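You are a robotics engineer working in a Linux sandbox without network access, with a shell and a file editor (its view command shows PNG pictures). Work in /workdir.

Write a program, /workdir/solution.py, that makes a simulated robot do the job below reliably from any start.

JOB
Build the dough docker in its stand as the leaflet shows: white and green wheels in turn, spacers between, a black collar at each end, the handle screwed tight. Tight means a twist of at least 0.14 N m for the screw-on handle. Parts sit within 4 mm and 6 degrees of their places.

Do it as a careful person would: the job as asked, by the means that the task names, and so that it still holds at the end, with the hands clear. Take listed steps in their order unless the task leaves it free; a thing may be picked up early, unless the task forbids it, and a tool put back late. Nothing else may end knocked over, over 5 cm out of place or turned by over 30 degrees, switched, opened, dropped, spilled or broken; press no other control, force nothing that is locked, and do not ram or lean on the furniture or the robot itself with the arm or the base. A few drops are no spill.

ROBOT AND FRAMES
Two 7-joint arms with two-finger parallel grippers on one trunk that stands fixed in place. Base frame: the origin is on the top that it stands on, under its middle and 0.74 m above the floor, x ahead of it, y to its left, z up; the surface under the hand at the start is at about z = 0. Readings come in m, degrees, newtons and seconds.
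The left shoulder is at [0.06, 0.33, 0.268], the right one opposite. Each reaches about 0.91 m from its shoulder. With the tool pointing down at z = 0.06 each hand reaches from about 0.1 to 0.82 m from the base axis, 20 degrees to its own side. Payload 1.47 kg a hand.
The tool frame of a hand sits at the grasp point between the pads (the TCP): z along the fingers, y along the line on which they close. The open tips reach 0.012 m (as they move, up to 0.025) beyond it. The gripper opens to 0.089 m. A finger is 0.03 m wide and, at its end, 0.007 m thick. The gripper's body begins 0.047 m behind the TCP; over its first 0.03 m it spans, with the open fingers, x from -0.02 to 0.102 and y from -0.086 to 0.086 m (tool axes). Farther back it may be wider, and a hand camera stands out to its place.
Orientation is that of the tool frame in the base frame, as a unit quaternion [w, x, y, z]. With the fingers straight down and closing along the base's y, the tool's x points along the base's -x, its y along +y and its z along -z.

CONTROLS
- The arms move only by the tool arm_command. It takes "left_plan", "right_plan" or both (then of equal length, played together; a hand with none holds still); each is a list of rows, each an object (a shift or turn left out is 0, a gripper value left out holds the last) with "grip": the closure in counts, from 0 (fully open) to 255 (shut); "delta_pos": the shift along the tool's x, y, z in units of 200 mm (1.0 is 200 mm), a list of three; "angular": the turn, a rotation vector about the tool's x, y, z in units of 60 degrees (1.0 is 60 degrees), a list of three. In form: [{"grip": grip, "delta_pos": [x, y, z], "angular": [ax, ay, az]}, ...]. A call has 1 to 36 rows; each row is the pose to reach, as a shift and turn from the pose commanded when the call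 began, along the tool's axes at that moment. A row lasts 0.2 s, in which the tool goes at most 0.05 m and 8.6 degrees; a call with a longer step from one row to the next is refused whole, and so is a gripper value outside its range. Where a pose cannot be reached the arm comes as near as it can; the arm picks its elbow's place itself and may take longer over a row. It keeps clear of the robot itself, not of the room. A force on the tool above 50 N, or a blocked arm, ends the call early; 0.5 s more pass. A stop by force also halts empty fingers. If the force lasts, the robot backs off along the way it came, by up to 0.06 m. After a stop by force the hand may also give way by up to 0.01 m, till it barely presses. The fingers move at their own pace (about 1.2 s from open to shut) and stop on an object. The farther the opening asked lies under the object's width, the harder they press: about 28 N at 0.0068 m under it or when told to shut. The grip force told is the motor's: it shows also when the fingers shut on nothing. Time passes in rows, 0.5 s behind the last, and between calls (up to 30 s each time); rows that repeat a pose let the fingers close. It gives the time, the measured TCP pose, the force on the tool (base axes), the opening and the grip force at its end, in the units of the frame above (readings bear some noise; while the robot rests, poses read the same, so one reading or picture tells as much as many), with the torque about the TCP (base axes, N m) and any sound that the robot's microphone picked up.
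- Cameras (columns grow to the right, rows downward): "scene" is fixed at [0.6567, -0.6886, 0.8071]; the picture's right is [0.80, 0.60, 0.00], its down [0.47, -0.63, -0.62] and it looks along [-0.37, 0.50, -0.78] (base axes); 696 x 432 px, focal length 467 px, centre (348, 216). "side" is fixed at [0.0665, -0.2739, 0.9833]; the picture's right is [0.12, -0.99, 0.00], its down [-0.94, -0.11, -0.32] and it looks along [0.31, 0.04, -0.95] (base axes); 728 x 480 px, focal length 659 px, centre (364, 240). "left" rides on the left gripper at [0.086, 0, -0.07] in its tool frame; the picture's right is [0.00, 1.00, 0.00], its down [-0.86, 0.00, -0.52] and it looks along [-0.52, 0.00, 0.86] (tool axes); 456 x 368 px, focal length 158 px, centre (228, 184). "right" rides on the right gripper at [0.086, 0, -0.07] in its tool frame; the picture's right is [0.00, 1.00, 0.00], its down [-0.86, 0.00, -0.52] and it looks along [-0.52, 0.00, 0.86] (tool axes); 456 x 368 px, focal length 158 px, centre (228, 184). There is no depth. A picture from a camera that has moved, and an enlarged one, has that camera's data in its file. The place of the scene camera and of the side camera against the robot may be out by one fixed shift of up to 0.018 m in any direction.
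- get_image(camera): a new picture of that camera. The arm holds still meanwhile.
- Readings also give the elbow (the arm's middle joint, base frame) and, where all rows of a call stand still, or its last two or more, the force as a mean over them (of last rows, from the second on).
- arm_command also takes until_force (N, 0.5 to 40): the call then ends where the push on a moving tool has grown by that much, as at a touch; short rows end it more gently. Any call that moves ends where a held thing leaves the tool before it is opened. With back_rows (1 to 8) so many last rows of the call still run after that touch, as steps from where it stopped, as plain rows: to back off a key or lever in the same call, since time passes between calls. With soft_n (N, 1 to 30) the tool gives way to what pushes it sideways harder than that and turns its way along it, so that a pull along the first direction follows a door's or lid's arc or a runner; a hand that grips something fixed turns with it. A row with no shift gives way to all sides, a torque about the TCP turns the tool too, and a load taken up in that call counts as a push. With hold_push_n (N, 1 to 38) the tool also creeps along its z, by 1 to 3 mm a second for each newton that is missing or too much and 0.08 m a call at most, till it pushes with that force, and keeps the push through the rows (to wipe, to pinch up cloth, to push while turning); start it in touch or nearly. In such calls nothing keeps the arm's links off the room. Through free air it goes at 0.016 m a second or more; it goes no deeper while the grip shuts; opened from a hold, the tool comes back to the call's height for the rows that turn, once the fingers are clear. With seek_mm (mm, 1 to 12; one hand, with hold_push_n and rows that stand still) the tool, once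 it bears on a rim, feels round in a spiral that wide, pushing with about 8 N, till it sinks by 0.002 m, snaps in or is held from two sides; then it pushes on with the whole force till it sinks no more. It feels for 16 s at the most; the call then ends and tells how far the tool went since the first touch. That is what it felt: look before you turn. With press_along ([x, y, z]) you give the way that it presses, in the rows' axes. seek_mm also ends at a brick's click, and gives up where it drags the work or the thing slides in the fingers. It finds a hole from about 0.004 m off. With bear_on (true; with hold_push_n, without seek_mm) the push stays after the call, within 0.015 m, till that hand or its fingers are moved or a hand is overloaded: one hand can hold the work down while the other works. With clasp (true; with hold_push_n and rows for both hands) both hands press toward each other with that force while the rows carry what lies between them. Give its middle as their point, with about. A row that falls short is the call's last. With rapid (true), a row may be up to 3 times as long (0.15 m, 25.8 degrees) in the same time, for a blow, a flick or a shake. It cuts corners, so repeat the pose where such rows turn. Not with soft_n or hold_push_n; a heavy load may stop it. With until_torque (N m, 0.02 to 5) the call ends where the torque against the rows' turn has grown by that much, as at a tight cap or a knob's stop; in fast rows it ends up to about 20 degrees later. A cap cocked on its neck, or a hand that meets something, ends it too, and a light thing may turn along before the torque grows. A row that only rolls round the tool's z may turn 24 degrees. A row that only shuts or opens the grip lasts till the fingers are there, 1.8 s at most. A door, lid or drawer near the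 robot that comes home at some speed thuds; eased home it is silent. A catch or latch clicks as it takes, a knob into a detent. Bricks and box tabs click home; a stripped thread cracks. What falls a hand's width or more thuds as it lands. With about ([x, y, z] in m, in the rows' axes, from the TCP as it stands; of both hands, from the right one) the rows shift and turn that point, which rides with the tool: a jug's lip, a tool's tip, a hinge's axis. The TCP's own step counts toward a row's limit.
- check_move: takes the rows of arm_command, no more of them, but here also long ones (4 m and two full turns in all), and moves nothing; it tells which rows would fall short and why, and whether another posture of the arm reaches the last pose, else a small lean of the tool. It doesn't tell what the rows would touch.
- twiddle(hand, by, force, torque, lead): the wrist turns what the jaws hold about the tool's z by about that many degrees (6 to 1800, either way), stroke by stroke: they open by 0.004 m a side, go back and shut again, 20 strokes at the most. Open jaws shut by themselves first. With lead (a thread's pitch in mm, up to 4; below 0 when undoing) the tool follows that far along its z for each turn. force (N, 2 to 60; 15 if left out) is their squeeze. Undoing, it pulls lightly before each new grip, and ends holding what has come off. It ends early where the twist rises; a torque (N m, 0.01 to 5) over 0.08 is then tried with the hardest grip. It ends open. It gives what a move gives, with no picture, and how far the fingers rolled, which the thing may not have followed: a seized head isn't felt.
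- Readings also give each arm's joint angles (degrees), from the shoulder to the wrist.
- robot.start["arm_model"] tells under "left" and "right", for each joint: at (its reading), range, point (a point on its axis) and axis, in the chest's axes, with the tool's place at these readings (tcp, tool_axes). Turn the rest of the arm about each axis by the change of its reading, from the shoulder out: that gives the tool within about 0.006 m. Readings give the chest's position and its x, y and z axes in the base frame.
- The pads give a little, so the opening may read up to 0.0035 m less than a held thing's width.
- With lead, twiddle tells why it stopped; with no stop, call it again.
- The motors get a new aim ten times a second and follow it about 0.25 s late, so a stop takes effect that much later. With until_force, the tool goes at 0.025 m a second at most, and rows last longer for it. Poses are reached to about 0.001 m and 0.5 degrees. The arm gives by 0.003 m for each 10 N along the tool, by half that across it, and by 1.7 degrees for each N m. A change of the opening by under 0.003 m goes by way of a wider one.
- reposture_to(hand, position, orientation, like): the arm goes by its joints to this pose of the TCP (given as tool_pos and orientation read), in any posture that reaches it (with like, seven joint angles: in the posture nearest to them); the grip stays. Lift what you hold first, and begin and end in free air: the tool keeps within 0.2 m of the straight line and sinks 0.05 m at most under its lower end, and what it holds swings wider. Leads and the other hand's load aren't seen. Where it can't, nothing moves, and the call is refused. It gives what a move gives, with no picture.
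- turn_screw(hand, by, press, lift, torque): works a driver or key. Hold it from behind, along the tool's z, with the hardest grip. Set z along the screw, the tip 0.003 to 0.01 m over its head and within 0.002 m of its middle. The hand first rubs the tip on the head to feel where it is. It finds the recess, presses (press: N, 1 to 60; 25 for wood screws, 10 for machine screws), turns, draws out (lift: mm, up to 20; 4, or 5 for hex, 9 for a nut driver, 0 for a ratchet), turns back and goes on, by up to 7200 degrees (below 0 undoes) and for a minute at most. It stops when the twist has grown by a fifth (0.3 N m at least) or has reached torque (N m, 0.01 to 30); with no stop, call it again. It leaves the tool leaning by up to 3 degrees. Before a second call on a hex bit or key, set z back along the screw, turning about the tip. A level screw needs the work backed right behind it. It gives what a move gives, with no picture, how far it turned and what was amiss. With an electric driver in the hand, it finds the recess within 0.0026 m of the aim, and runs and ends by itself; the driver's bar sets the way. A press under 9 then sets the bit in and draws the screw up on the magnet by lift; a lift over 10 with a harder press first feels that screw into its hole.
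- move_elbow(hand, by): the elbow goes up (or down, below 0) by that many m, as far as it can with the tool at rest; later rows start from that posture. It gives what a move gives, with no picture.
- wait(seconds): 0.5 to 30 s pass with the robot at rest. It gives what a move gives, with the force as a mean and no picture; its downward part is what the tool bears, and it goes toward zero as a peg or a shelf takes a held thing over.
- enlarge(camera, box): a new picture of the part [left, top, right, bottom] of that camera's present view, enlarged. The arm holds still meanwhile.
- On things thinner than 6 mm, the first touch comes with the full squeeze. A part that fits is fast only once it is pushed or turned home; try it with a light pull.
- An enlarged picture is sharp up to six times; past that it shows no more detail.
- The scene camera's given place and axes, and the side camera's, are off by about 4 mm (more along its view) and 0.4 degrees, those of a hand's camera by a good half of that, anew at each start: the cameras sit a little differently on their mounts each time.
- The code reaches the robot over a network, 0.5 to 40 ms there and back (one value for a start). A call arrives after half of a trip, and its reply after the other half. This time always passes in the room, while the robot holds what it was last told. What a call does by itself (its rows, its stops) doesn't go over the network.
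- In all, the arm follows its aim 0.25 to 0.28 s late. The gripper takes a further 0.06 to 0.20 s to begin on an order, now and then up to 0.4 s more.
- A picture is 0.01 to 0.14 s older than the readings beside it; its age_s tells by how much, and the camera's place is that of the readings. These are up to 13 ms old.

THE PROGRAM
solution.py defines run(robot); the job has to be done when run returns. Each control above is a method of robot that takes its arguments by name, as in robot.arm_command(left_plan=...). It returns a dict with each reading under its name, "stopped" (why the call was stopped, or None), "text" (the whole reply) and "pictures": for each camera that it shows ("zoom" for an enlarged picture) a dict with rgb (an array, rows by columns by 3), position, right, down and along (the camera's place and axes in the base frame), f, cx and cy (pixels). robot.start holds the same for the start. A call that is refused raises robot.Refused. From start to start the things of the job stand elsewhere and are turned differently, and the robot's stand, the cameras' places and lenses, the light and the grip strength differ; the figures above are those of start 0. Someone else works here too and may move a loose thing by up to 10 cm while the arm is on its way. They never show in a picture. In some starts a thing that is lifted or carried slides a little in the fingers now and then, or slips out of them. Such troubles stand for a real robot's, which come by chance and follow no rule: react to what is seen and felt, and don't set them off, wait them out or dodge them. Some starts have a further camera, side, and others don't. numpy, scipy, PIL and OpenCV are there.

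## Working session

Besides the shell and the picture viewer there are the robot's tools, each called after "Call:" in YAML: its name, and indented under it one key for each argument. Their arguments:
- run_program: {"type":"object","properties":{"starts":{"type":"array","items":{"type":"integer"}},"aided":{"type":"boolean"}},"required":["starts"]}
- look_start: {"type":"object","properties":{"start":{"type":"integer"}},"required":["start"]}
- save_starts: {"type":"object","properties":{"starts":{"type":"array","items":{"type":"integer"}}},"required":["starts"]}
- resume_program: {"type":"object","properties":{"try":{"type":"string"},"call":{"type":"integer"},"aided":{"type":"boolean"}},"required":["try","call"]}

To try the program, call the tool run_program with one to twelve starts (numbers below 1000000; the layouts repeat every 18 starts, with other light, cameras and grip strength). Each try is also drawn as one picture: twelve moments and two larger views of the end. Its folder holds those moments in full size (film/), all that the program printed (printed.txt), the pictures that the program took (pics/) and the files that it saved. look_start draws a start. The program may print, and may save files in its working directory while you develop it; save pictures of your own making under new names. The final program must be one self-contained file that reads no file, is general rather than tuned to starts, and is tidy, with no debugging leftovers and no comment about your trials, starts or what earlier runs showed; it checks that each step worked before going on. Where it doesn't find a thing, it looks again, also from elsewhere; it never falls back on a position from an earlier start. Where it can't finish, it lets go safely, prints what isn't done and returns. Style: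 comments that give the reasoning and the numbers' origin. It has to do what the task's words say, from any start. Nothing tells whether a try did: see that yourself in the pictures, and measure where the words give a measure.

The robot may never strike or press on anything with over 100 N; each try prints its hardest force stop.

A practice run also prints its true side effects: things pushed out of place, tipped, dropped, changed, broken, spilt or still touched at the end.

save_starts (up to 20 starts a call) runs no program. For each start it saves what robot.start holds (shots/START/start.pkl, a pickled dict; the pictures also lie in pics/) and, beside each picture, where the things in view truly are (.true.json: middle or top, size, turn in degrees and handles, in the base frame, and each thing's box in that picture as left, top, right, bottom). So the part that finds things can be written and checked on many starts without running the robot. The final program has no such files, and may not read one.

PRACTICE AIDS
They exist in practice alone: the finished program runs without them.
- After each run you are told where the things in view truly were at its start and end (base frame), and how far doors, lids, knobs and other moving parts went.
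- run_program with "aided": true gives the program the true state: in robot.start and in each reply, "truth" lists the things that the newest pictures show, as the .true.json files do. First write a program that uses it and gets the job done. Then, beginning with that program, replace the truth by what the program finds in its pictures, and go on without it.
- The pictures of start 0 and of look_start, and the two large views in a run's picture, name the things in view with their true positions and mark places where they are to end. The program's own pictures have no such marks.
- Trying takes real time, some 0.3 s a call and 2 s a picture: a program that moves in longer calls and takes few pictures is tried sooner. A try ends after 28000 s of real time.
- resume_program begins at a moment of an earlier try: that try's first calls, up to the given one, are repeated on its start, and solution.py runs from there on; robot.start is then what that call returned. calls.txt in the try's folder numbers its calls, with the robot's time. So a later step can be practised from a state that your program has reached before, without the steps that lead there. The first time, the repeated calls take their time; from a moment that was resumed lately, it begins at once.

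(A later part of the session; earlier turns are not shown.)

Call:
run_program:
  starts: [148,152,144,157,159,161]

```text
start 148: the program ran to its end; ended at 286 s after 241 calls; force stops 0; side effects: none; picture: runs/022_start148/film.png
truly, at the start (base frame, m): end collar middle [0.178, -0.365, 0.025], turned -83.0 degrees; fine pin wheel middle [0.377, 0.171, 0.025], turned -100.0 degrees; spacer middle [0.171, -0.307, 0.025], turned -69.0 degrees; coarse pin wheel middle [0.32, -0.198, 0.025], turned -62.0 degrees; spacer middle [0.165, -0.25, 0.025], turned -55.0 degrees; fine pin wheel middle [0.351, 0.088, 0.025], turned -72.0 degrees; spacer middle [0.158, -0.192, 0.025], turned -41.0 degrees; coarse pin wheel middle [0.243, -0.295, 0.025], turned -34.0 degrees; spacer middle [0.225, 0.222, 0.025], turned -51.0 degrees; fine pin wheel middle [0.294, 0.197, 0.025], turned -44.0 degrees; spacer middle [0.208, 0.167, 0.025], turned -37.0 degrees; coarse pin wheel middle [0.233, -0.208, 0.025], turned -6.0 degrees; spacer middle [0.19, 0.112, 0.025], turned -23.0 degrees; fine pin wheel middle [0.268, 0.114, 0.025], turned -16.0 degrees; end collar middle [0.242, 0.278, 0.025], turned -9.0 degrees; screw-on handle middle [0.33, -0.285, 0.058], turned -83.0 degrees
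truly, at the end (base frame, m): end collar middle [0.23, -0.05, 0.085], turned -79.0 degrees; fine pin wheel middle [0.377, 0.171, 0.025], turned -100.0 degrees; spacer middle [0.171, -0.307, 0.025], turned -69.0 degrees; coarse pin wheel middle [0.32, -0.198, 0.025], turned -62.0 degrees; spacer middle [0.236, -0.047, 0.234], turned -54.0 degrees; fine pin wheel middle [0.23, -0.05, 0.133], turned -68.0 degrees; spacer middle [0.23, -0.05, 0.104], turned -48.0 degrees; coarse pin wheel middle [0.243, -0.295, 0.025], turned -34.0 degrees; spacer middle [0.225, 0.222, 0.025], turned -51.0 degrees; fine pin wheel middle [0.294, 0.196, 0.025], turned -44.0 degrees; spacer middle [0.208, 0.166, 0.025], turned -37.0 degrees; coarse pin wheel middle [0.23, -0.05, 0.114], turned -16.0 degrees; spacer middle [0.23, -0.05, 0.123], turned -30.0 degrees; fine pin wheel middle [0.23, -0.05, 0.095], turned 0.0 degrees; end collar middle [0.242, 0.277, 0.025], turned -9.0 degrees; screw-on handle middle [0.33, -0.285, 0.058], turned -83.0 degrees
177 Trying again: the spacer is not seen on the axle.
184 Trying again: the spacer is not seen on the axle.
191 Trying again: the spacer is not seen on the axle.
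198 Trying again: the spacer is not seen on the axle.
205 Trying again: the spacer is not seen on the axle.
212 Trying again: the spacer is not seen on the axle.
219 Trying again: the spacer is not seen on the axle.
226 Trying again: the spacer is not seen on the axle.
233 Trying again: the spacer is not seen on the axle.
240 Trying again: the spacer is not seen on the axle.
240 Not done: the spacer could not be fitted. Still to be fitted: spacer, green, spacer, white, spacer, green, spacer, white, collar, handle.

start 152: the program ran to its end; ended at 223 s after 189 calls; force stops 0; side effects: none; picture: runs/022_start152/film.png
truly, at the start (base frame, m): end collar middle [0.425, -0.542, 0.025], turned -54.0 degrees; fine pin wheel middle [0.157, -0.054, 0.025], turned -13.0 degrees; spacer middle [0.391, -0.495, 0.025], turned -40.0 degrees; coarse pin wheel middle [0.466, -0.327, 0.025], turned -33.0 degrees; spacer middle [0.357, -0.449, 0.025], turned -26.0 degrees; fine pin wheel middle [0.239, -0.083, 0.025], turned 15.0 degrees; spacer middle [0.323, -0.402, 0.025], turned -12.0 degrees; coarse pin wheel middle [0.448, -0.449, 0.025], turned -5.0 degrees; spacer middle [0.1, -0.204, 0.025], turned 36.0 degrees; fine pin wheel middle [0.128, -0.136, 0.025], turned 43.0 degrees; spacer middle [0.155, -0.223, 0.025], turned 50.0 degrees; coarse pin wheel middle [0.396, -0.379, 0.025], turned 23.0 degrees; spacer middle [0.21, -0.243, 0.025], turned 64.0 degrees; fine pin wheel middle [0.21, -0.165, 0.025], turned 71.0 degrees; end collar middle [0.046, -0.184, 0.025], turned 78.0 degrees; screw-on handle middle [0.518, -0.398, 0.058], turned -54.0 degrees
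truly, at the end (base frame, m): end collar middle [0.425, -0.542, 0.025], turned -54.0 degrees; fine pin wheel middle [0.157, -0.054, 0.025], turned -13.0 degrees; spacer middle [0.391, -0.495, 0.025], turned -40.0 degrees; coarse pin wheel middle [0.466, -0.327, 0.025], turned -33.0 degrees; spacer middle [0.357, -0.449, 0.025], turned -26.0 degrees; fine pin wheel middle [0.239, -0.083, 0.025], turned 15.0 degrees; spacer middle [0.323, -0.402, 0.025], turned -12.0 degrees; coarse pin wheel middle [0.448, -0.449, 0.025], turned -5.0 degrees; spacer middle [0.1, -0.204, 0.025], turned 36.0 degrees; fine pin wheel middle [0.128, -0.136, 0.025], turned 43.0 degrees; spacer middle [0.155, -0.223, 0.025], turned 50.0 degrees; coarse pin wheel middle [0.396, -0.379, 0.025], turned 23.0 degrees; spacer middle [0.21, -0.243, 0.025], turned 64.0 degrees; fine pin wheel middle [0.21, -0.165, 0.025], turned 71.0 degrees; end collar middle [0.473, -0.124, 0.005], turned 60.0 degrees; screw-on handle middle [0.518, -0.398, 0.058], turned -54.0 degrees
39 Trying again: the collar sticks on the axle's tip.
49 Trying again: the collar sticks on the axle's tip.
56 Trying again: the collar sticks on the axle's tip.
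62 Trying again: the collar sticks on the axle's tip.
68 Trying again: the collar sticks on the axle's tip.
78 Trying again: the collar sticks on the axle's tip.
84 Trying again: the collar sticks on the axle's tip.
92 Trying again: the arm finds no way to where it has to go.
100 Trying again: the arm finds no way to where it has to go.
108 Trying again: the arm finds no way to where it has to go.
108 Not done: the collar could not be fitted. Still to be fitted: collar, white, spacer, green, spacer, white, spacer, green, spacer, white, spacer, green, spacer, white, collar, handle.

start 144: the program ran to its end; ended at 645 s after 464 calls; force stops 1, the hardest at 50 N; side effects: docker axle tipped; picture: runs/022_start144/film.png
truly, at the start (base frame, m): end collar middle [0.545, -0.443, 0.025], turned -28.0 degrees; fine pin wheel middle [0.283, -0.027, 0.025], turned -52.0 degrees; spacer middle [0.494, -0.416, 0.025], turned -14.0 degrees; coarse pin wheel middle [0.488, -0.232, 0.025], turned -7.0 degrees; spacer middle [0.442, -0.389, 0.025], turned 0.0 degrees; fine pin wheel middle [0.328, -0.102, 0.025], turned -24.0 degrees; spacer middle [0.391, -0.362, 0.025], turned 14.0 degrees; coarse pin wheel middle [0.524, -0.349, 0.025], turned 21.0 degrees; spacer middle [0.144, -0.105, 0.025], turned -3.0 degrees; fine pin wheel middle [0.208, -0.071, 0.025], turned 4.0 degrees; spacer middle [0.173, -0.155, 0.025], turned 11.0 degrees; coarse pin wheel middle [0.447, -0.309, 0.025], turned 49.0 degrees; spacer middle [0.203, -0.205, 0.025], turned 25.0 degrees; fine pin wheel middle [0.253, -0.146, 0.025], turned 32.0 degrees; end collar middle [0.114, -0.055, 0.025], turned 39.0 degrees; screw-on handle middle [0.565, -0.272, 0.058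], turned -28.0 degrees
truly, at the end (base frame, m): end collar middle [0.617, -0.53, 0.027], turned -80.0 degrees; fine pin wheel middle [0.614, -0.517, 0.029], turned -1.0 degrees; spacer middle [0.612, -0.507, 0.031], turned -135.0 degrees; coarse pin wheel middle [0.603, -0.46, 0.038], turned -9.0 degrees; spacer middle [0.605, -0.47, 0.037], turned -142.0 degrees; fine pin wheel middle [0.599, -0.441, 0.041], turned -121.0 degrees; spacer middle [0.597, -0.432, 0.043], turned -158.0 degrees; coarse pin wheel middle [0.61, -0.498, 0.032], turned -158.0 degrees; spacer middle [0.609, -0.489, 0.034], turned -151.0 degrees; fine pin wheel middle [0.607, -0.479, 0.035], turned -116.0 degrees; spacer middle [0.601, -0.45, 0.04], turned -150.0 degrees; coarse pin wheel middle [0.595, -0.422, 0.044], turned -150.0 degrees; spacer middle [0.593, -0.413, 0.046], turned -160.0 degrees; fine pin wheel middle [0.591, -0.403, 0.047], turned -164.0 degrees; end collar middle [0.589, -0.393, 0.049], turned -166.0 degrees; screw-on handle middle [0.626, -0.573, 0.021], turned 15.0 degrees
384 Trying again: the handle comes off at a light pull.
391 Trying again: the handle did not go on the axle.
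399 Trying again: the handle did not go on the axle.
406 Trying again: the handle did not go on the axle.
414 Trying again: the handle did not go on the axle.
422 Trying again: the handle did not go on the axle.
430 Trying again: the handle comes off at a light pull.
438 Trying again: the handle comes off at a light pull.
446 Trying again: the handle comes off at a light pull.
458 Trying again: the handle comes off at a light pull.
459 Not done: the handle could not be fitted. Still to be fitted: handle.

start 157: the program ran to its end; ended at 177 s after 152 calls; force stops 0; side effects: none; picture: runs/022_start157/film.png
truly, at the start (base frame, m): end collar middle [0.518, -0.478, 0.025], turned -25.0 degrees; fine pin wheel middle [0.247, -0.054, 0.025], turned -53.0 degrees; spacer middle [0.466, -0.453, 0.025], turned -11.0 degrees; coarse pin wheel middle [0.45, -0.27, 0.025], turned -4.0 degrees; spacer middle [0.413, -0.429, 0.025], turned 3.0 degrees; fine pin wheel middle [0.29, -0.13, 0.025], turned -25.0 degrees; spacer middle [0.36, -0.405, 0.025], turned 17.0 degrees; coarse pin wheel middle [0.493, -0.385, 0.025], turned 24.0 degrees; spacer middle [0.106, -0.131, 0.025], turned -4.0 degrees; fine pin wheel middle [0.171, -0.098, 0.025], turned 3.0 degrees; spacer middle [0.135, -0.181, 0.025], turned 10.0 degrees; coarse pin wheel middle [0.414, -0.349, 0.025], turned 52.0 degrees; spacer middle [0.164, -0.231, 0.025], turned 24.0 degrees; fine pin wheel middle [0.215, -0.173, 0.025], turned 31.0 degrees; end collar middle [0.077, -0.081, 0.025], turned 38.0 degrees; screw-on handle middle [0.529, -0.306, 0.058], turned -25.0 degrees
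truly, at the end (base frame, m): end collar middle [0.518, -0.478, 0.025], turned -25.0 degrees; fine pin wheel middle [0.247, -0.054, 0.025], turned -53.0 degrees; spacer middle [0.466, -0.453, 0.025], turned -11.0 degrees; coarse pin wheel middle [0.45, -0.27, 0.025], turned -4.0 degrees; spacer middle [0.413, -0.429, 0.025], turned 3.0 degrees; fine pin wheel middle [0.34, -0.226, 0.095], turned -24.0 degrees; spacer middle [0.36, -0.405, 0.025], turned 17.0 degrees; coarse pin wheel middle [0.493, -0.385, 0.025], turned 24.0 degrees; spacer middle [0.106, -0.131, 0.025], turned -4.0 degrees; fine pin wheel middle [0.171, -0.098, 0.025], turned 3.0 degrees; spacer middle [0.135, -0.181, 0.025], turned 10.0 degrees; coarse pin wheel middle [0.414, -0.349, 0.025], turned 52.0 degrees; spacer middle [0.352, -0.214, 0.104], turned -16.0 degrees; fine pin wheel middle [0.215, -0.173, 0.025], turned 31.0 degrees; end collar middle [0.34, -0.226, 0.085], turned 42.0 degrees; screw-on handle middle [0.529, -0.306, 0.058], turned -25.0 degrees
79 Trying again: the spacer sticks on the axle's tip.
95 Trying again: the spacer is not seen on the axle.
102 Trying again: the spacer is not seen on the axle.
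109 Trying again: the spacer is not seen on the axle.
116 Trying again: the spacer is not seen on the axle.
123 Trying again: the spacer is not seen on the axle.
130 Trying again: the spacer is not seen on the axle.
137 Trying again: the spacer is not seen on the axle.
144 Trying again: the spacer is not seen on the axle.
151 Trying again: the spacer is not seen on the axle.
151 Not done: the spacer could not be fitted. Still to be fitted: spacer, green, spacer, white, spacer, green, spacer, white, spacer, green, spacer, white, collar, handle.

start 159: the program ran to its end; ended at 241 s after 201 calls; force stops 0; side effects: none; picture: runs/022_start159/film.png
truly, at the start (base frame, m): end collar middle [0.416, -0.497, 0.025], turned -71.0 degrees; fine pin wheel middle [0.196, -0.065, 0.025], turned -26.0 degrees; spacer middle [0.397, -0.442, 0.025], turned -57.0 degrees; coarse pin wheel middle [0.519, -0.305, 0.025], turned -50.0 degrees; spacer middle [0.378, -0.387, 0.025], turned -43.0 degrees; fine pin wheel middle [0.269, -0.113, 0.025], turned 2.0 degrees; spacer middle [0.36, -0.333, 0.025], turned -29.0 degrees; coarse pin wheel middle [0.465, -0.415, 0.025], turned -22.0 degrees; spacer middle [0.105, -0.196, 0.025], turned 23.0 degrees; fine pin wheel middle [0.148, -0.137, 0.025], turned 30.0 degrees; spacer middle [0.153, -0.228, 0.025], turned 37.0 degrees; coarse pin wheel middle [0.437, -0.333, 0.025], turned 6.0 degrees; spacer middle [0.201, -0.26, 0.025], turned 51.0 degrees; fine pin wheel middle [0.221, -0.185, 0.025], turned 58.0 degrees; end collar middle [0.056, -0.164, 0.025], turned 65.0 degrees; screw-on handle middle [0.547, -0.387, 0.058], turned -71.0 degrees
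truly, at the end (base frame, m): end collar middle [0.339, -0.226, 0.085], turned -77.0 degrees; fine pin wheel middle [0.196, -0.065, 0.025], turned -26.0 degrees; spacer middle [0.397, -0.442, 0.025], turned -57.0 degrees; coarse pin wheel middle [0.519, -0.305, 0.025], turned -50.0 degrees; spacer middle [0.378, -0.387, 0.025], turned -43.0 degrees; fine pin wheel middle [0.269, -0.113, 0.025], turned 2.0 degrees; spacer middle [0.339, -0.226, 0.104], turned -12.0 degrees; coarse pin wheel middle [0.465, -0.415, 0.025], turned -22.0 degrees; spacer middle [0.105, -0.196, 0.025], turned 23.0 degrees; fine pin wheel middle [0.148, -0.137, 0.025], turned 30.0 degrees; spacer middle [0.153, -0.228, 0.025], turned 37.0 degrees; coarse pin wheel middle [0.34, -0.226, 0.114], turned -13.0 degrees; spacer middle [0.327, -0.241, 0.122], turned 19.0 degrees; fine pin wheel middle [0.339, -0.226, 0.095], turned 46.0 degrees; end collar middle [0.056, -0.164, 0.025], turned 65.0 degrees; screw-on handle middle [0.547, -0.387, 0.058], turned -71.0 degrees
137 Trying again: the spacer is not seen on the axle.
144 Trying again: the spacer is not seen on the axle.
151 Trying again: the spacer is not seen on the axle.
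158 Trying again: the spacer is not seen on the axle.
165 Trying again: the spacer is not seen on the axle.
172 Trying again: the spacer is not seen on the axle.
179 Trying again: the spacer is not seen on the axle.
186 Trying again: the spacer is not seen on the axle.
193 Trying again: the spacer is not seen on the axle.
200 Trying again: the spacer is not seen on the axle.
200 Not done: the spacer could not be fitted. Still to be fitted: spacer, white, spacer, green, spacer, white, spacer, green, spacer, white, collar, handle.

start 161: the program ran to its end; ended at 184 s after 159 calls; force stops 0; side effects: none; picture: runs/022_start161/film.png
truly, at the start (base frame, m): end collar middle [0.174, -0.02, 0.025], turned -81.0 degrees; fine pin wheel middle [0.369, 0.495, 0.025], turned -89.0 degrees; spacer middle [0.165, 0.037, 0.025], turned -67.0 degrees; coarse pin wheel middle [0.309, 0.152, 0.025], turned -60.0 degrees; spacer middle [0.156, 0.095, 0.025], turned -53.0 degrees; fine pin wheel middle [0.36, 0.409, 0.025], turned -61.0 degrees; spacer middle [0.147, 0.152, 0.025], turned -39.0 degrees; coarse pin wheel middle [0.237, 0.052, 0.025], turned -32.0 degrees; spacer middle [0.21, 0.516, 0.025], turned -40.0 degrees; fine pin wheel middle [0.282, 0.504, 0.025], turned -33.0 degrees; spacer middle [0.204, 0.458, 0.025], turned -26.0 degrees; coarse pin wheel middle [0.223, 0.138, 0.025], turned -4.0 degrees; spacer middle [0.198, 0.401, 0.025], turned -12.0 degrees; fine pin wheel middle [0.273, 0.418, 0.025], turned -5.0 degrees; end collar middle [0.216, 0.574, 0.025], turned 2.0 degrees; screw-on handle middle [0.323, 0.066, 0.058], turned -81.0 degrees
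truly, at the end (base frame, m): end collar middle [0.331, 0.251, 0.085], turned -118.0 degrees; fine pin wheel middle [0.369, 0.495, 0.025], turned -89.0 degrees; spacer middle [0.165, 0.037, 0.025], turned -67.0 degrees; coarse pin wheel middle [0.309, 0.152, 0.025], turned -60.0 degrees; spacer middle [0.156, 0.095, 0.025], turned -53.0 degrees; fine pin wheel middle [0.33, 0.25, 0.095], turned -70.0 degrees; spacer middle [0.147, 0.152, 0.025], turned -39.0 degrees; coarse pin wheel middle [0.237, 0.052, 0.025], turned -32.0 degrees; spacer middle [0.21, 0.516, 0.025], turned -40.0 degrees; fine pin wheel middle [0.282, 0.504, 0.025], turned -33.0 degrees; spacer middle [0.204, 0.458, 0.025], turned -26.0 degrees; coarse pin wheel middle [0.223, 0.138, 0.025], turned -4.0 degrees; spacer middle [0.433, 0.238, 0.01], turned -147.0 degrees; fine pin wheel middle [0.273, 0.418, 0.025], turned -5.0 degrees; end collar middle [0.216, 0.574, 0.025], turned 2.0 degrees; screw-on handle middle [0.323, 0.066, 0.058], turned -81.0 degrees
95 Trying again: the spacer is not seen on the axle.
102 Trying again: the spacer is not seen on the axle.
109 Trying again: the spacer is not seen on the axle.
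116 Trying again: the spacer is not seen on the axle.
123 Trying again: the spacer is not seen on the axle.
130 Trying again: the spacer is not seen on the axle.
137 Trying again: the spacer is not seen on the axle.
144 Trying again: the spacer is not seen on the axle.
151 Trying again: the spacer is not seen on the axle.
158 Trying again: the spacer is not seen on the axle.
158 Not done: the spacer could not be fitted. Still to be fitted: spacer, green, spacer, white, spacer, green, spacer, white, spacer, green, spacer, white, collar, handle.
```

```bash
cd /workdir; for s in 148 152 157 159 161; do echo == $s; grep -n "plan " runs/022_start$s/log.txt | grep lean | awk '{print $NF}' | tr '\n' ' '; echo; done; grep -n "" runs/022_start152/log.txt | sed -n 45,110p | cut -c1-220
```

```text
== 148
30 30 0 0 20 20 10 10 0 0 0 0 30 30 
== 152
30 30 
== 157
0 0 0 0 30 30 
== 159
0 0 10 10 0 0 0 0 20 30 
== 161
0 0 0 0 20 30 
45:   plan right [ 0.0517 -0.1741  0.0442] roll 147 lean 30
46:24 check_move every row is in reach
47:25 arm_comma r 31.6 [0.0529, -0.1762, 0.1336] F [0.4, -0.1, 0.1] T 0.01 w 0.0477  
48:26 arm_comma r 34.3 [0.0515, -0.1735, 0.0812] F [0.0, 0.1, 0.1] T -0.01 w 0.0477  
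49:27 enlarge right pic#9
50:   fit [ 0.0458 -0.1855  0.03  ] d [-0.4 -1.8  0. ] spin 0.0 tilt 0.0 score 0.45 0.1s
51:   fit [ 0.0465 -0.1844  0.022 ] d [1.9 2.  0. ] spin 0.0 tilt 0.0 score 0.26 0.1s
52:   fit [ 0.0393 -0.1961  0.01  ] d [-2.9 -5.7  0. ] spin 0.0 tilt 0.0 score 0.21 0.0s
53:28 arm_comma r 35.2 [0.0509, -0.175, 0.0792] F [0.3, 0.3, -0.1] T 0.02 w 0.0477  
54:29 arm_comma r 37.2 [0.0516, -0.1757, 0.0449] F [0.2, 0.2, -0.1] T -0.02 w 0.0477  
55:30 arm_comma r 38.5 [0.0517, -0.1757, 0.0449] F [0.5, -0.3, -0.1] T -0.03 w 0.0292  
56:31 arm_comma r 39.5 [0.0514, -0.1772, 0.0697] F [0.5, -0.1, -0.4] T -0.01 w 0.0292  
57:32 arm_comma r 41.4 [0.0517, -0.1793, 0.3206] F [0.0, 0.8, 0.8] T 0.02 w 0.0292  
58:>> thread right collar
59:>> enter right collar 0.006
60:>> carry_to_axle right collar
61:33 reposture r 43.2 [0.3463, -0.217, 0.3198] F [-0.5, -0.7, -0.1] T -0.01 w 0.0292 [34.4, -11.7, -1.4, 114.2, -13.7, 104.3, -27.2] 
62:34 enlarge right pic#10
63:   fit [ 0.3438 -0.2228  0.3066] d [3.4 4.  1.8] spin 0.0 tilt 0.8 score 0.36 0.4s
64:   fit [ 0.3384 -0.2318  0.3034] d [-2.  -5.  -1.5] spin 0.0 tilt 32.0 score 0.45 5.2s
65:35 arm_comma r 50.4 [0.3492, -0.2034, 0.2611] F [0.6, 0.1, -0.1] T 0.01 w 0.0292  
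66:36 arm_comma r 51.2 [0.3522, -0.2074, 0.2573] F [0.3, -0.3, 0.2] T -0.01 w 0.0292  
67:37 arm_comma r 51.9 [0.3509, -0.2063, 0.2583] F [0.7, -0.4, 0.2] T -0.02 w 0.0292  
68:38 arm_comma r 53.6 [0.3511, -0.2061, 0.25] F [-0.1, -0.3, 1.3] T 0.02 w 0.0292  ["stopped in row 5 (right hand): the force on the tool changed by as much as was asked; the commanded pose now lies on the row's line, a
69:39 arm_comma r 54.7 [0.3514, -0.2063, 0.25] F [-1.1, 0.7, 1.7] T 0.02 w 0.0292  ["stopped in row 1 (right hand): the force on the tool changed by as much as was asked; the commanded pose now lies on the row's line, as
70:!! TROUBLE thread the collar sticks on the axle's tip
71:Trying again: the collar sticks on the axle's tip.
72:>> back_off
73:40 arm_comma r 55.6 [0.3502, -0.2063, 0.3185] F [-0.1, 0.5, 0.2] T 0.02 w 0.0292  
74:>> thread right collar
75:>> enter right collar 0.006
76:>> carry_to_axle right collar
77:41 reposture r 56.4 [0.3513, -0.2061, 0.3196] F [0.5, 0.2, -0.2] T -0.02 w 0.0292 [37.3, 13.2, 2.9, 96.7, -22.6, 128.4, -23.7] 
78:42 enlarge right pic#11
79:   fit [ 0.3397 -0.2281  0.3152] d [-0.5 -1.9  0.6] spin 0.0 tilt 0.0 score 0.41 0.7s
80:43 arm_comma r 58.1 [0.352, -0.2031, 0.2615] F [-0.2, -0.5, 0.0] T -0.04 w 0.0292  
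81:44 arm_comma r 58.9 [0.3522, -0.2055, 0.2576] F [-0.5, 0.4, -0.1] T 0.0 w 0.0292  
82:45 arm_comma r 59.6 [0.3509, -0.2045, 0.2563] F [0.3, 0.1, -0.1] T 0.0 w 0.0292  
83:46 arm_comma r 60.4 [0.352, -0.2035, 0.2567] F [-0.5, -0.7, -0.3] T -0.01 w 0.0292  
84:47 arm_comma r 61.9 [0.3519, -0.2032, 0.2509] F [0.0, -0.4, 2.1] T -0.01 w 0.0292  ["stopped in row 4 (right hand): the force on the tool changed by as much as was asked; the commanded pose now lies on the row's line,
85:48 arm_comma r 79.0 [0.3532, -0.2077, 0.2506] F [0.5, 0.5, 9.1] T -0.01 w 0.0292  ['the right tool went since the first touch: [0.0012, -0.0046, -0.0002]']
86:49 arm_comma r 80.2 [0.3536, -0.208, 0.2459] F [-0.6, -0.3, 0.2] T -0.01 w 0.029  ["stopped in row 1 (right hand): the force on the tool changed by as much as was asked; the commanded pose now lies on the row's line, 
87:!! TROUBLE thread the collar sticks on the axle's tip
88:Trying again: the collar sticks on the axle's tip.
89:>> back_off
90:50 arm_comma r 81.2 [0.3524, -0.2114, 0.3201] F [-0.9, -0.2, -0.9] T -0.04 w 0.029  
91:>> thread right collar
92:>> enter right collar 0.006
93:>> carry_to_axle right collar
94:51 reposture r 82.3 [0.3612, -0.2123, 0.3198] F [-0.1, 0.3, -0.9] T -0.02 w 0.029 [25.1, 20.5, 0.4, 85.6, -5.8, 135.3, -6.4] 
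95:52 enlarge right pic#12
96:   fit [ 0.3223 -0.2353  0.3199] d [-18.   -9.7   4.7] spin 0.0 tilt 12.0 score 0.25 0.6s
97:   fit [ 0.3488 -0.2201  0.3135] d [ 8.5  5.5 -1.7] spin 0.0 tilt 31.2 score 0.35 5.0s
98:53 arm_comma r 89.2 [0.3544, -0.2203, 0.2543] F [0.4, 0.1, -0.4] T 0.0 w 0.029  
99:54 arm_comma r 89.9 [0.3533, -0.2181, 0.2503] F [-0.8, -0.3, 0.5] T 0.0 w 0.029  
100:55 arm_comma r 91.3 [0.3523, -0.216, 0.2404] F [0.1, -1.0, -0.2] T 0.01 w 0.029  
101:56 arm_comma r 111.1 [0.353, -0.2212, 0.6903] F [0.4, 0.1, 0.3] T 0.04 w 0.029  ['right hand out of reach, approached as far as the arm can: row 12 (row 12: the arm is stretched; short by 0.029 m and 0.0 degrees)']
102:!! TROUBLE thread the collar sticks on the axle's tip
103:Trying again: the collar sticks on the axle's tip.
104:>> back_off
105:>> thread right collar
106:>> enter right collar 0.006
107:>> carry_to_axle right collar
108:REFUSED reposture_to it found no way there; nothing moved
109:57 reposture r 115.0 [0.355, -0.2215, 0.3198] F [0.1, 0.0, -0.5] T 0.03 w 0.029 [17.0, 35.3, 0.6, 78.9, 4.9, 153.0, 4.7] 
110:58 enlarge right pic#13
```

```bash
cd /workdir; n=$(grep -n ">> start_thread" runs/022_start144/log.txt | head -1 | cut -d: -f1); sed -n "$n,\$p" runs/022_start144/log.txt | cut -c1-260 | grep -v "^>> \(enter\|carry\)" | head -150
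```

```text
>> start_thread right handle
375 reposture r 460.3 [0.3388, -0.2267, 0.3197] F [0.6, -0.3, -0.7] T -0.02 w 0.0237 [19.5, -35.6, 0.5, 133.5, 0.5, 82.3, -0.7] 
376 enlarge right pic#70
   fit [ 0.339  -0.2266  0.3401] d [-0.5 -0.3  0. ] spin -182.8 tilt 0.8 score 0.62 0.9s
377 arm_comma r 462.0 [0.3411, -0.2256, 0.2988] F [-0.6, 0.1, -0.4] T -0.03 w 0.0237  
378 arm_comma r 462.7 [0.3391, -0.2273, 0.2977] F [0.1, -0.6, 0.4] T -0.01 w 0.0237  
379 arm_comma r 463.5 [0.3405, -0.2256, 0.2975] F [0.2, 1.0, -0.9] T 0.02 w 0.0237  
380 arm_comma r 464.2 [0.3398, -0.2273, 0.2986] F [0.1, -0.4, -0.2] T 0.02 w 0.0237  
381 arm_comma r 465.0 [0.3405, -0.226, 0.2981] F [0.3, -0.5, -1.1] T 0.0 w 0.0237  
382 arm_comma r 466.9 [0.3396, -0.2263, 0.2888] F [-0.4, 0.0, -0.4] T -0.01 w 0.0237  ["stopped in row 7 (right hand): the force on the tool changed by as much as was asked; the commanded pose now lies on the row's line, as far along as the tool got"]
383 arm_comma r 469.8 [0.3401, -0.2265, 0.2884] F [-0.1, 1.2, -1.6] T 0.01 w 0.0237  
384 arm_comma r 471.6 [0.3403, -0.226, 0.2929] F [0.2, 0.0, -2.7] T 0.02 w 0.0237  
!! TROUBLE start_thread the handle comes off at a light pull
Trying again: the handle comes off at a light pull.
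>> back_off
385 arm_comma r 472.3 [0.34, -0.2262, 0.3182] F [-0.9, 0.1, -3.5] T 0.0 w 0.0237  
>> start_thread right handle
386 reposture r 474.6 [0.3403, -0.2266, 0.3186] F [-0.3, 0.6, -3.3] T -0.04 w 0.0237 [18.9, -35.2, 1.0, 133.4, 0.6, 82.2, -0.9] 
387 enlarge right pic#71
   fit [ 0.3392 -0.2272  0.3384] d [-1.3 -0.7 -0.6] spin -180.4 tilt 2.0 score 0.67 0.8s
388 arm_comma r 476.3 [0.3398, -0.2244, 0.301] F [0.6, -0.8, -3.7] T -0.01 w 0.0237  
389 arm_comma r 477.1 [0.342, -0.226, 0.2982] F [-0.5, -0.8, -3.2] T 0.0 w 0.0237  
390 arm_comma r 478.6 [0.3432, -0.2261, 0.2941] F [-0.6, 1.3, -0.6] T 0.03 w 0.0237  ["stopped in row 5 (right hand): the force on the tool changed by as much as was asked; the commanded pose now lies on the row's line, as far along as the tool got"]
391 arm_comma r 495.8 [0.3439, -0.2311, 0.2935] F [0.1, 1.0, 4.8] T -0.01 w 0.0237  ['the right tool went since the first touch: [0.0017, -0.005, 0.0002]']
!! TROUBLE enter the handle did not go on the axle
!! TROUBLE start_thread the handle did not go on the axle
Trying again: the handle did not go on the axle.
>> back_off
392 arm_comma r 496.5 [0.3436, -0.2317, 0.3154] F [0.7, -0.3, -0.1] T -0.01 w 0.0237  
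>> start_thread right handle
393 reposture r 497.3 [0.3417, -0.2258, 0.3204] F [0.5, 0.5, -0.7] T 0.02 w 0.0237 [18.4, -35.6, 1.3, 133.5, 1.0, 81.6, -1.2] 
394 enlarge right pic#72
   fit [ 0.3404 -0.2265  0.3399] d [ 0.   0.  -0.3] spin -180.4 tilt 2.0 score 0.65 0.8s
395 arm_comma r 498.9 [0.3404, -0.226, 0.3003] F [0.4, 0.1, -0.9] T -0.03 w 0.0237  
396 arm_comma r 499.6 [0.3415, -0.2246, 0.2988] F [0.5, -0.9, -0.8] T 0.0 w 0.0237  
397 arm_comma r 500.4 [0.3415, -0.2253, 0.298] F [0.2, 1.1, -1.1] T -0.01 w 0.0237  
398 arm_comma r 501.8 [0.3433, -0.2249, 0.2935] F [0.5, 0.4, -0.3] T 0.0 w 0.0237  ["stopped in row 4 (right hand): the force on the tool changed by as much as was asked; the commanded pose now lies on the row's line, as far along as the tool got"]
399 arm_comma r 518.9 [0.3448, -0.2298, 0.2934] F [-0.7, 1.1, 9.5] T -0.02 w 0.0237  ['the right tool went since the first touch: [0.0022, -0.0051, 0.0002]']
!! TROUBLE enter the handle did not go on the axle
!! TROUBLE start_thread the handle did not go on the axle
Trying again: the handle did not go on the axle.
>> back_off
400 arm_comma r 519.7 [0.3435, -0.2295, 0.3159] F [-0.8, -0.3, 0.3] T 0.0 w 0.0237  
>> start_thread right handle
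401 reposture r 520.5 [0.3414, -0.2256, 0.3203] F [-0.1, 0.5, -0.9] T -0.01 w 0.0237 [19.2, -35.5, 0.8, 133.4, 0.5, 81.7, -0.7] 
402 enlarge right pic#73
   fit [ 0.3404 -0.2266  0.3401] d [ 0.3 -0.3  0.3] spin -180.2 tilt 2.0 score 0.62 0.8s
403 arm_comma r 522.0 [0.3421, -0.2256, 0.3007] F [0.1, -0.6, -0.4] T -0.01 w 0.0237  
404 arm_comma r 522.8 [0.3409, -0.2248, 0.298] F [0.3, 0.7, -0.6] T -0.01 w 0.0237  
405 arm_comma r 524.1 [0.3414, -0.2244, 0.2933] F [-0.2, 0.3, 0.4] T 0.01 w 0.0237  ["stopped in row 4 (right hand): the force on the tool changed by as much as was asked; the commanded pose now lies on the row's line, as far along as the tool got"]
406 arm_comma r 541.3 [0.3473, -0.2223, 0.2937] F [-0.6, 0.0, 6.9] T 0.0 w 0.0237  ['the right tool went since the first touch: [0.0047, 0.0018, 0.0002]']
!! TROUBLE enter the handle did not go on the axle
!! TROUBLE start_thread the handle did not go on the axle
Trying again: the handle did not go on the axle.
>> back_off
407 arm_comma r 542.0 [0.3473, -0.2233, 0.3148] F [-0.2, 0.5, -1.1] T 0.04 w 0.0237  
>> start_thread right handle
408 reposture r 542.8 [0.3412, -0.2254, 0.3198] F [-0.7, 0.7, 0.3] T 0.03 w 0.0237 [18.6, -35.5, 1.3, 133.5, 0.8, 81.7, -0.9] 
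409 enlarge right pic#74
   fit [ 0.3407 -0.226   0.3396] d [0.4 0.3 0. ] spin -180.6 tilt 1.2 score 0.64 0.8s
410 arm_comma r 544.4 [0.3395, -0.2254, 0.3012] F [-0.1, 0.7, 0.3] T 0.0 w 0.0237  
411 arm_comma r 545.1 [0.3411, -0.2263, 0.2973] F [-0.6, -0.2, -0.3] T -0.01 w 0.0237  
412 arm_comma r 545.9 [0.341, -0.2263, 0.2981] F [-0.8, -0.5, -1.2] T 0.04 w 0.0237  
413 arm_comma r 547.3 [0.3414, -0.2248, 0.2932] F [0.1, 0.0, 0.5] T -0.03 w 0.0237  ["stopped in row 4 (right hand): the force on the tool changed by as much as was asked; the commanded pose now lies on the row's line, as far along as the tool got"]
414 arm_comma r 564.4 [0.3439, -0.2294, 0.2935] F [0.2, 0.9, 8.6] T 0.02 w 0.0237  ['the right tool went since the first touch: [0.0014, -0.005, 0.0001]']
!! TROUBLE enter the handle did not go on the axle
!! TROUBLE start_thread the handle did not go on the axle
Trying again: the handle did not go on the axle.
>> back_off
415 arm_comma r 565.1 [0.3432, -0.2315, 0.3163] F [0.2, -0.3, -1.0] T -0.03 w 0.0237  
>> start_thread right handle
416 reposture r 566.0 [0.3411, -0.2258, 0.3197] F [0.3, 0.3, 0.0] T -0.01 w 0.0237 [19.9, -35.5, 0.3, 133.5, 0.2, 81.7, -0.4] 
417 enlarge right pic#75
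   fit [ 0.3405 -0.2264  0.3398] d [-0.   0.   0.3] spin -180.6 tilt 1.2 score 0.64 0.8s
418 arm_comma r 567.5 [0.341, -0.2255, 0.3006] F [0.4, -0.2, -0.2] T 0.0 w 0.0237  
419 arm_comma r 568.3 [0.3394, -0.2262, 0.297] F [0.1, 0.6, 0.4] T -0.03 w 0.0237  
420 arm_comma r 569.0 [0.3405, -0.226, 0.2979] F [0.4, 0.2, -1.0] T 0.04 w 0.0237  
421 arm_comma r 570.5 [0.342, -0.2243, 0.2932] F [0.4, 0.3, -0.2] T 0.03 w 0.0237  ["stopped in row 5 (right hand): the force on the tool changed by as much as was asked; the commanded pose now lies on the row's line, as far along as the tool got"]
422 arm_comma r 587.6 [0.3476, -0.2231, 0.2933] F [-1.1, 0.2, 8.8] T 0.01 w 0.0237  ['the right tool went since the first touch: [0.0052, 0.0017, 0.0002]']
!! TROUBLE enter the handle did not go on the axle
!! TROUBLE start_thread the handle did not go on the axle
Trying again: the handle did not go on the axle.
>> back_off
423 arm_comma r 588.3 [0.3484, -0.2236, 0.3151] F [0.2, -0.2, -1.0] T -0.02 w 0.0237  
>> start_thread right handle
424 reposture r 589.1 [0.3408, -0.226, 0.3195] F [-0.4, 0.3, -0.9] T 0.01 w 0.0237 [19.3, -35.6, 0.7, 133.6, 0.6, 81.8, -0.7] 
425 enlarge right pic#76
   fit [ 0.3407 -0.2264  0.3397] d [0.4 0.3 0.2] spin -180.2 tilt 0.8 score 0.64 0.8s
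426 arm_comma r 590.7 [0.3409, -0.2259, 0.3003] F [-0.5, -0.8, -0.3] T -0.01 w 0.0237  
427 arm_comma r 591.5 [0.3408, -0.2258, 0.2977] F [-0.2, -1.0, -0.1] T 0.02 w 0.0237  
428 arm_comma r 593.3 [0.339, -0.2251, 0.2888] F [0.4, -0.6, 0.4] T 0.03 w 0.0237  ["stopped in row 6 (right hand): the force on the tool changed by as much as was asked; the commanded pose now lies on the row's line, as far along as the tool got"]
429 arm_comma r 596.2 [0.3423, -0.2266, 0.2887] F [-0.3, -0.5, 3.8] T 0.02 w 0.0237  
430 arm_comma r 598.0 [0.3419, -0.2269, 0.2913] F [-0.9, 0.5, -3.6] T -0.02 w 0.0237  
!! TROUBLE start_thread the handle comes off at a light pull
Trying again: the handle comes off at a light pull.
>> back_off
431 arm_comma r 598.7 [0.3412, -0.2266, 0.3205] F [-0.5, -0.4, -4.0] T -0.01 w 0.0237  
>> start_thread right handle
432 reposture r 601.0 [0.3405, -0.2261, 0.32] F [-0.1, -0.3, -3.3] T 0.0 w 0.0237 [18.9, -35.8, 1.0, 133.7, 0.7, 81.7, -0.7] 
433 enlarge right pic#77
   fit [ 0.3395 -0.2267  0.3399] d [-0.8 -0.2 -0.3] spin -180.8 tilt 2.0 score 0.65 0.5s
434 arm_comma r 602.3 [0.3407, -0.2252, 0.2997] F [-0.1, -0.3, -4.2] T -0.01 w 0.0237  
435 arm_comma r 603.0 [0.3414, -0.2261, 0.2986] F [-0.3, 0.4, -3.2] T 0.0 w 0.0237  
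436 arm_comma r 604.9 [0.3412, -0.2268, 0.2889] F [0.5, 1.2, -2.1] T 0.03 w 0.0237  ["stopped in row 7 (right hand): the force on the tool changed by as much as was asked; the commanded pose now lies on the row's line, as far along as the tool got"]
437 arm_comma r 607.8 [0.3401, -0.2267, 0.2885] F [-0.2, 0.0, -2.5] T 0.01 w 0.0237  
438 arm_comma r 609.6 [0.3401, -0.2266, 0.2938] F [-1.3, 0.0, -3.0] T -0.03 w 0.0237  
!! TROUBLE start_thread the handle comes off at a light pull
Trying again: the handle comes off at a light pull.
>> back_off
439 arm_comma r 610.3 [0.3409, -0.2266, 0.3194] F [-2.0, 0.0, -3.0] T 0.04 w 0.0237  
>> start_thread right handle
440 reposture r 612.6 [0.3415, -0.2256, 0.3203] F [-0.5, 0.4, -4.0] T -0.03 w 0.0237 [18.5, -36.0, 1.3, 133.9, 0.8, 81.2, -0.8] 
441 enlarge right pic#78
   fit [ 0.3425 -0.2259  0.3402] d [2.2 0.3 0. ] spin -179.6 tilt 0.8 score 0.66 1.2s
442 arm_comma r 614.3 [0.339, -0.226, 0.3013] F [0.3, 0.2, -3.6] T 0.0 w 0.0237  
443 arm_comma r 615.0 [0.3395, -0.226, 0.2975] F [1.0, -0.3, -3.1] T -0.01 w 0.0237  
444 arm_comma r 616.7 [0.3389, -0.2261, 0.289] F [0.7, 0.2, -2.4] T -0.03 w 0.0237  ["stopped in row 6 (right hand): the force on the tool changed by as much as was asked; the commanded pose now lies on the row's line, as far along as the tool got"]
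445 arm_comma r 619.7 [0.3401, -0.2251, 0.2886] F [-0.4, -0.6, 1.2] T 0.04 w 0.0237  
446 arm_comma r 621.4 [0.34, -0.2247, 0.2935] F [0.5, -0.2, -3.5] T 0.03 w 0.0237  
!! TROUBLE start_thread the handle comes off at a light pull
Trying again: the handle comes off at a light pull.
>> back_off
447 arm_comma r 622.3 [0.3394, -0.2249, 0.3205] F [-0.7, -0.3, -3.0] T 0.02 w 0.0237  
>> start_thread right handle
448 reposture r 624.6 [0.3392, -0.2263, 0.3198] F [0.3, -0.3, -3.2] T 0.01 w 0.0237 [18.6, -36.5, 1.2, 134.2, 0.9, 81.4, -0.7] 
449 enlarge right pic#79
   fit [ 0.3387 -0.2269  0.3394] d [-1.6 -0.3 -0.3] spin -180.4 tilt 2.0 score 0.67 1.2s
450 arm_comma r 626.2 [0.3415, -0.2258, 0.3007] F [-1.2, -0.3, -2.8] T -0.03 w 0.0237  
451 arm_comma r 627.0 [0.3421, -0.2256, 0.299] F [-1.3, -0.3, -3.0] T 0.01 w 0.0237  
452 arm_comma r 627.7 [0.3394, -0.2256, 0.2989] F [0.5, 1.2, -3.7] T -0.01 w 0.0237  
453 arm_comma r 628.5 [0.3401, -0.2265, 0.2984] F [0.8, 1.6, -2.7] T 0.0 w 0.0237  
454 arm_comma r 629.3 [0.3413, -0.2252, 0.2982] F [0.2, -0.1, -2.9] T 0.01 w 0.0237  
455 arm_comma r 630.1 [0.3411, -0.2262, 0.2981] F [0.5, 0.7, -3.9] T 0.01 w 0.0237  
456 arm_comma r 631.8 [0.3398, -0.225, 0.2889] F [0.9, 0.6, -3.0] T -0.03 w 0.0237  ["stopped in row 6 (right hand): the force on the tool changed by as much as was asked; the commanded pose now lies on the row's line, as far along as the tool got"]
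457 arm_comma r 634.7 [0.3418, -0.2268, 0.2886] F [-0.9, -1.1, 0.4] T 0.01 w 0.0237  
458 arm_comma r 636.5 [0.3419, -0.2266, 0.2922] F [-1.4, -1.5, -3.2] T 0.0 w 0.0237  
!! TROUBLE start_thread the handle comes off at a light pull
Trying again: the handle comes off at a light pull.
>> back_off
459 arm_comma r 637.2 [0.3411, -0.2283, 0.3211] F [-0.4, 0.4, -3.1] T -0.02 w 0.0237  
Not done: the handle could not be fitted. Still to be fitted: handle.
>> withdraw
460 reposture r 640.6 [0.5653, -0.2731, 0.3204] F [-0.5, 0.1, -4.0] T 0.02 w 0.0237 [3.0, 5.5, 3.6, 95.3, -0.2, 79.0, -56.4] 
461 arm_comma r 641.7 [0.5699, -0.2717, 0.3018] F [-0.4, -1.1, -3.4] T -0.03 w 0.0237  ['stops so far: 1, the hardest at 50 N', 'stopped in row 3 (right hand): the force on the tool passed its limit at 50 N (the readings are from after the stop); the commanded
462 arm_comma r 642.7 [0.5709, -0.2719, 0.3016] F [0.5, 0.7, -2.3] T -0.02 w 0.0237  ['stops so far: 1, the hardest at 50 N', "stopped in row 1 (right hand): the force on the tool changed by as much as was asked; the commanded pose now lies on the row's line, 
463 arm_comma r 643.8 [0.57, -0.2719, 0.3016] F [0.0, 0.2, 0.2] T 0.01 w 0.0424  ['stops so far: 1, the hardest at 50 N']
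464 arm_comma r 645.0 [0.5712, -0.2733, 0.4003] F [0.0, 0.1, -0.8] T 0.0 w 0.0424  ['heard: thud', 'stops so far: 1, the hardest at 50 N']
```

```bash
cd /workdir; for s in 148 152 157 159 161; do echo == $s; awk '/plan .*lean (20|30)/{f=1} /plan .*lean (0|10|-)/{f=0} f' runs/022_start$s/log.txt | grep -E "plan |enlarge|fit |>> (carry|find_on)|TROUBLE" | awk '/find_on_axle/{skip=1} /plan /{skip=0} !skip' | head -34 | cut -c1-130; done; cat tmp/pic.py tmp/mont.py; ls runs/022_start157/pics | head -20
```

```text
== 148
   plan right [ 0.1907 -0.3679  0.0442] roll 181 lean 30
23 enlarge right pic#8
   fit [ 0.1792 -0.3652  0.03  ] d [-1.8  0.8  0. ] spin 0.0 tilt 0.0 score 0.71 0.0s
>> plan collar
   plan right [ 0.1899 -0.3681  0.0442] roll 181 lean 30
27 enlarge right pic#9
   fit [ 0.1786 -0.3652  0.03  ] d [-0.6  0.1  0. ] spin 0.0 tilt 0.0 score 0.49 0.1s
   fit [ 0.1796 -0.3656  0.022 ] d [ 3.6 -1.1  0. ] spin 0.0 tilt 0.0 score 0.26 0.0s
   fit [ 0.1632 -0.3613  0.01  ] d [-8.1  2.   0. ] spin 0.0 tilt 0.0 score 0.24 0.0s
>> carry_to_axle right collar
34 enlarge right pic#10
   fit [ 0.2302 -0.0503  0.3055] d [-0.3  0.1 -0.1] spin 0.0 tilt 2.8 score 0.41 0.6s
>> plan white
   plan right [ 0.1683 -0.1894  0.0445] roll 158 lean 20
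66 enlarge right pic#16
   fit [ 0.1583 -0.1924  0.029 ] d [-1.7 -0.4  0. ] spin 0.0 tilt 0.0 score 0.68 0.1s
>> plan spacer
   plan right [ 0.1646 -0.1888  0.0445] roll 157 lean 20
70 enlarge right pic#17
   fit [ 0.1576 -0.193   0.029 ] d [-0.7 -0.6  0. ] spin 0.0 tilt 0.0 score 0.59 0.2s
   fit [ 0.1478 -0.1975  0.021 ] d [-8.  -3.6  0. ] spin 0.0 tilt 0.0 score 0.29 0.0s
   fit [ 0.147 -0.2    0.009] d [-5.  -4.1  0. ] spin 0.0 tilt 0.0 score 0.22 0.1s
>> carry_to_axle right spacer
78 enlarge right pic#18
   fit [ 0.2318 -0.0502  0.3054] d [0.9 0.2 0.3] spin 0.0 tilt 1.2 score 0.43 0.8s
>> plan green
   plan right [ 0.1781 -0.2422  0.0446] roll 173 lean 30
151 enlarge right pic#32
   fit [ 0.1652 -0.2498  0.029 ] d [-2.8  0.2  0. ] spin 0.0 tilt 0.0 score 0.67 0.1s
>> plan spacer
   plan right [ 0.1752 -0.244   0.0446] roll 173 lean 30
155 enlarge right pic#33
   fit [ 0.1651 -0.2501  0.029 ] d [-0.1 -0.3  0. ] spin 0.0 tilt 0.0 score 0.53 0.1s
   fit [ 0.1649 -0.2502  0.021 ] d [2.6 1.3 0. ] spin 0.0 tilt 0.0 score 0.26 0.0s
== 152
   plan right [ 0.0515 -0.1744  0.0442] roll 147 lean 30
23 enlarge right pic#8
   fit [ 0.0462 -0.1837  0.03  ] d [-0.8 -0.7  0. ] spin 0.0 tilt 0.0 score 0.71 0.0s
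>> plan collar
   plan right [ 0.0517 -0.1741  0.0442] roll 147 lean 30
27 enlarge right pic#9
   fit [ 0.0458 -0.1855  0.03  ] d [-0.4 -1.8  0. ] spin 0.0 tilt 0.0 score 0.45 0.1s
   fit [ 0.0465 -0.1844  0.022 ] d [1.9 2.  0. ] spin 0.0 tilt 0.0 score 0.26 0.1s
   fit [ 0.0393 -0.1961  0.01  ] d [-2.9 -5.7  0. ] spin 0.0 tilt 0.0 score 0.21 0.0s
>> carry_to_axle right collar
34 enlarge right pic#10
   fit [ 0.3438 -0.2228  0.3066] d [3.4 4.  1.8] spin 0.0 tilt 0.8 score 0.36 0.4s
   fit [ 0.3384 -0.2318  0.3034] d [-2.  -5.  -1.5] spin 0.0 tilt 32.0 score 0.45 5.2s
!! TROUBLE thread the collar sticks on the axle's tip
>> carry_to_axle right collar
42 enlarge right pic#11
   fit [ 0.3397 -0.2281  0.3152] d [-0.5 -1.9  0.6] spin 0.0 tilt 0.0 score 0.41 0.7s
!! TROUBLE thread the collar sticks on the axle's tip
>> carry_to_axle right collar
52 enlarge right pic#12
   fit [ 0.3223 -0.2353  0.3199] d [-18.   -9.7   4.7] spin 0.0 tilt 12.0 score 0.25 0.6s
   fit [ 0.3488 -0.2201  0.3135] d [ 8.5  5.5 -1.7] spin 0.0 tilt 31.2 score 0.35 5.0s
!! TROUBLE thread the collar sticks on the axle's tip
>> carry_to_axle right collar
58 enlarge right pic#13
   fit [ 0.3442 -0.2245  0.3179] d [ 4.4  1.7 -2.6] spin 0.0 tilt 6.0 score 0.36 0.4s
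   fit [ 0.3431 -0.2248  0.3155] d [ 3.3  1.4 -5. ] spin 0.0 tilt 36.8 score 0.39 3.4s
!! TROUBLE thread the collar sticks on the axle's tip
>> carry_to_axle right collar
64 enlarge right pic#14
   fit [ 0.3081 -0.2225  0.3139] d [-32.4   3.6   4. ] spin 0.0 tilt 9.2 score 0.20 0.8s
   fit [ 0.3365 -0.2262  0.3132] d [-4.  -0.1  3.2] spin 0.0 tilt 40.0 score 0.35 4.9s
!! TROUBLE thread the collar sticks on the axle's tip
>> carry_to_axle right collar
== 157
   plan right [ 0.17   -0.2158  0.0446] roll 209 lean 30
63 enlarge right pic#16
   fit [ 0.1632 -0.2313  0.029 ] d [ 0.2 -2.3  0. ] spin 0.0 tilt 0.0 score 0.69 0.0s
>> plan spacer
   plan right [ 0.1662 -0.2201  0.0446] roll 209 lean 30
67 enlarge right pic#17
   fit [ 0.1634 -0.2314  0.029 ] d [ 0.2 -0.1  0. ] spin 0.0 tilt 0.0 score 0.55 0.2s
   fit [ 0.1633 -0.2317  0.021 ] d [1.  2.7 0. ] spin 0.0 tilt 0.0 score 0.26 0.0s
   fit [ 0.1599 -0.2441  0.009 ] d [-1.2 -5.   0. ] spin 0.0 tilt 0.0 score 0.21 0.1s
>> carry_to_axle right spacer
74 enlarge right pic#18
   fit [ 0.3375 -0.2304  0.303 ] d [-2.5 -4.9 -0.7] spin 0.0 tilt 0.8 score 0.43 1.0s
!! TROUBLE thread the spacer sticks on the axle's tip
>> carry_to_axle right spacer
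82 enlarge right pic#19
   fit [ 0.3314 -0.234   0.2968] d [-8.6 -8.5 -6.2] spin 0.0 tilt 29.2 score 0.38 0.9s
== 159
   plan right [ 0.2081 -0.2529  0.0445] roll 198 lean 20
109 enlarge right pic#24
   fit [ 0.2006 -0.2598  0.029 ] d [-0.4 -0.8  0. ] spin 0.0 tilt 0.0 score 0.71 0.0s
>> plan spacer
   plan right [ 0.2064 -0.2498  0.0446] roll 211 lean 30
113 enlarge right pic#25
   fit [ 0.2004 -0.2608  0.029 ] d [-0.2 -1.   0. ] spin 0.0 tilt 0.0 score 0.54 0.1s
   fit [ 0.2004 -0.2607  0.021 ] d [1.9 1.2 0. ] spin 0.0 tilt 0.0 score 0.27 0.0s
   fit [ 0.1994 -0.2623  0.009 ] d [4.  2.5 0. ] spin 0.0 tilt 0.0 score 0.23 0.1s
>> carry_to_axle right spacer
120 enlarge right pic#26
   fit [ 0.3455 -0.2152  0.3095] d [ 6.4 11.8  4.8] spin 0.0 tilt 5.2 score 0.37 1.1s
== 161
   plan left [0.2053 0.4066 0.0445] roll 182 lean 20
67 enlarge left pic#16
   fit [0.1965 0.4013 0.029 ] d [-1.5  0.3  0. ] spin 0.0 tilt 0.0 score 0.71 0.1s
>> plan spacer
   plan left [0.2066 0.4071 0.0446] roll 182 lean 30
71 enlarge left pic#17
   fit [0.1971 0.4001 0.029 ] d [ 0.5 -1.2  0. ] spin 0.0 tilt 0.0 score 0.51 0.1s
   fit [0.197  0.4001 0.021 ] d [2.9 0.3 0. ] spin 0.0 tilt 0.0 score 0.27 0.0s
   fit [0.1854 0.3938 0.009 ] d [-5.1 -4.   0. ] spin 0.0 tilt 0.0 score 0.21 0.0s
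>> carry_to_axle left spacer
79 enlarge left pic#18
   fit [0.3248 0.2477 0.3041] d [-4.4 -1.6 -0.1] spin 0.0 tilt 0.8 score 0.43 0.9s
import sys,glob
def pic(run,n):
    fs=sorted(f for f in glob.glob(f'/workdir/runs/{run}/pics/*.png') if not f.split('/')[-1].startswith('000'))
    return fs[n-1]
if __name__=='__main__': print(*[pic(a.split(':')[0],int(a.split(':')[1])) for a in sys.argv[1:]])
import sys,numpy as np
from PIL import Image, ImageDraw
out=sys.argv[1]; n=int(sys.argv[2]); fs=sys.argv[3:]
ims=[Image.open(f).convert('RGB') for f in fs]
W=max(i.width for i in ims);H=max(i.height for i in ims)
M=Image.new('RGB',(W*n,H*((len(ims)+n-1)//n)))
for k,i in enumerate(ims):
    ImageDraw.Draw(i).text((2,2),fs[k].split('/')[-1],fill=(255,0,0))
    M.paste(i,(k%n*W,k//n*H))
M.save(out)
000_left.json
000_left.png
000_right.json
000_right.png
000_scene.json
000_scene.png
000_side.json
000_side.png
006_zoom.json
006_zoom.png
009_zoom.json
009_zoom.png
011_zoom.json
011_zoom.png
016_zoom.json
016_zoom.png
019_zoom.json
019_zoom.png
022_zoom.json
022_zoom.png
```

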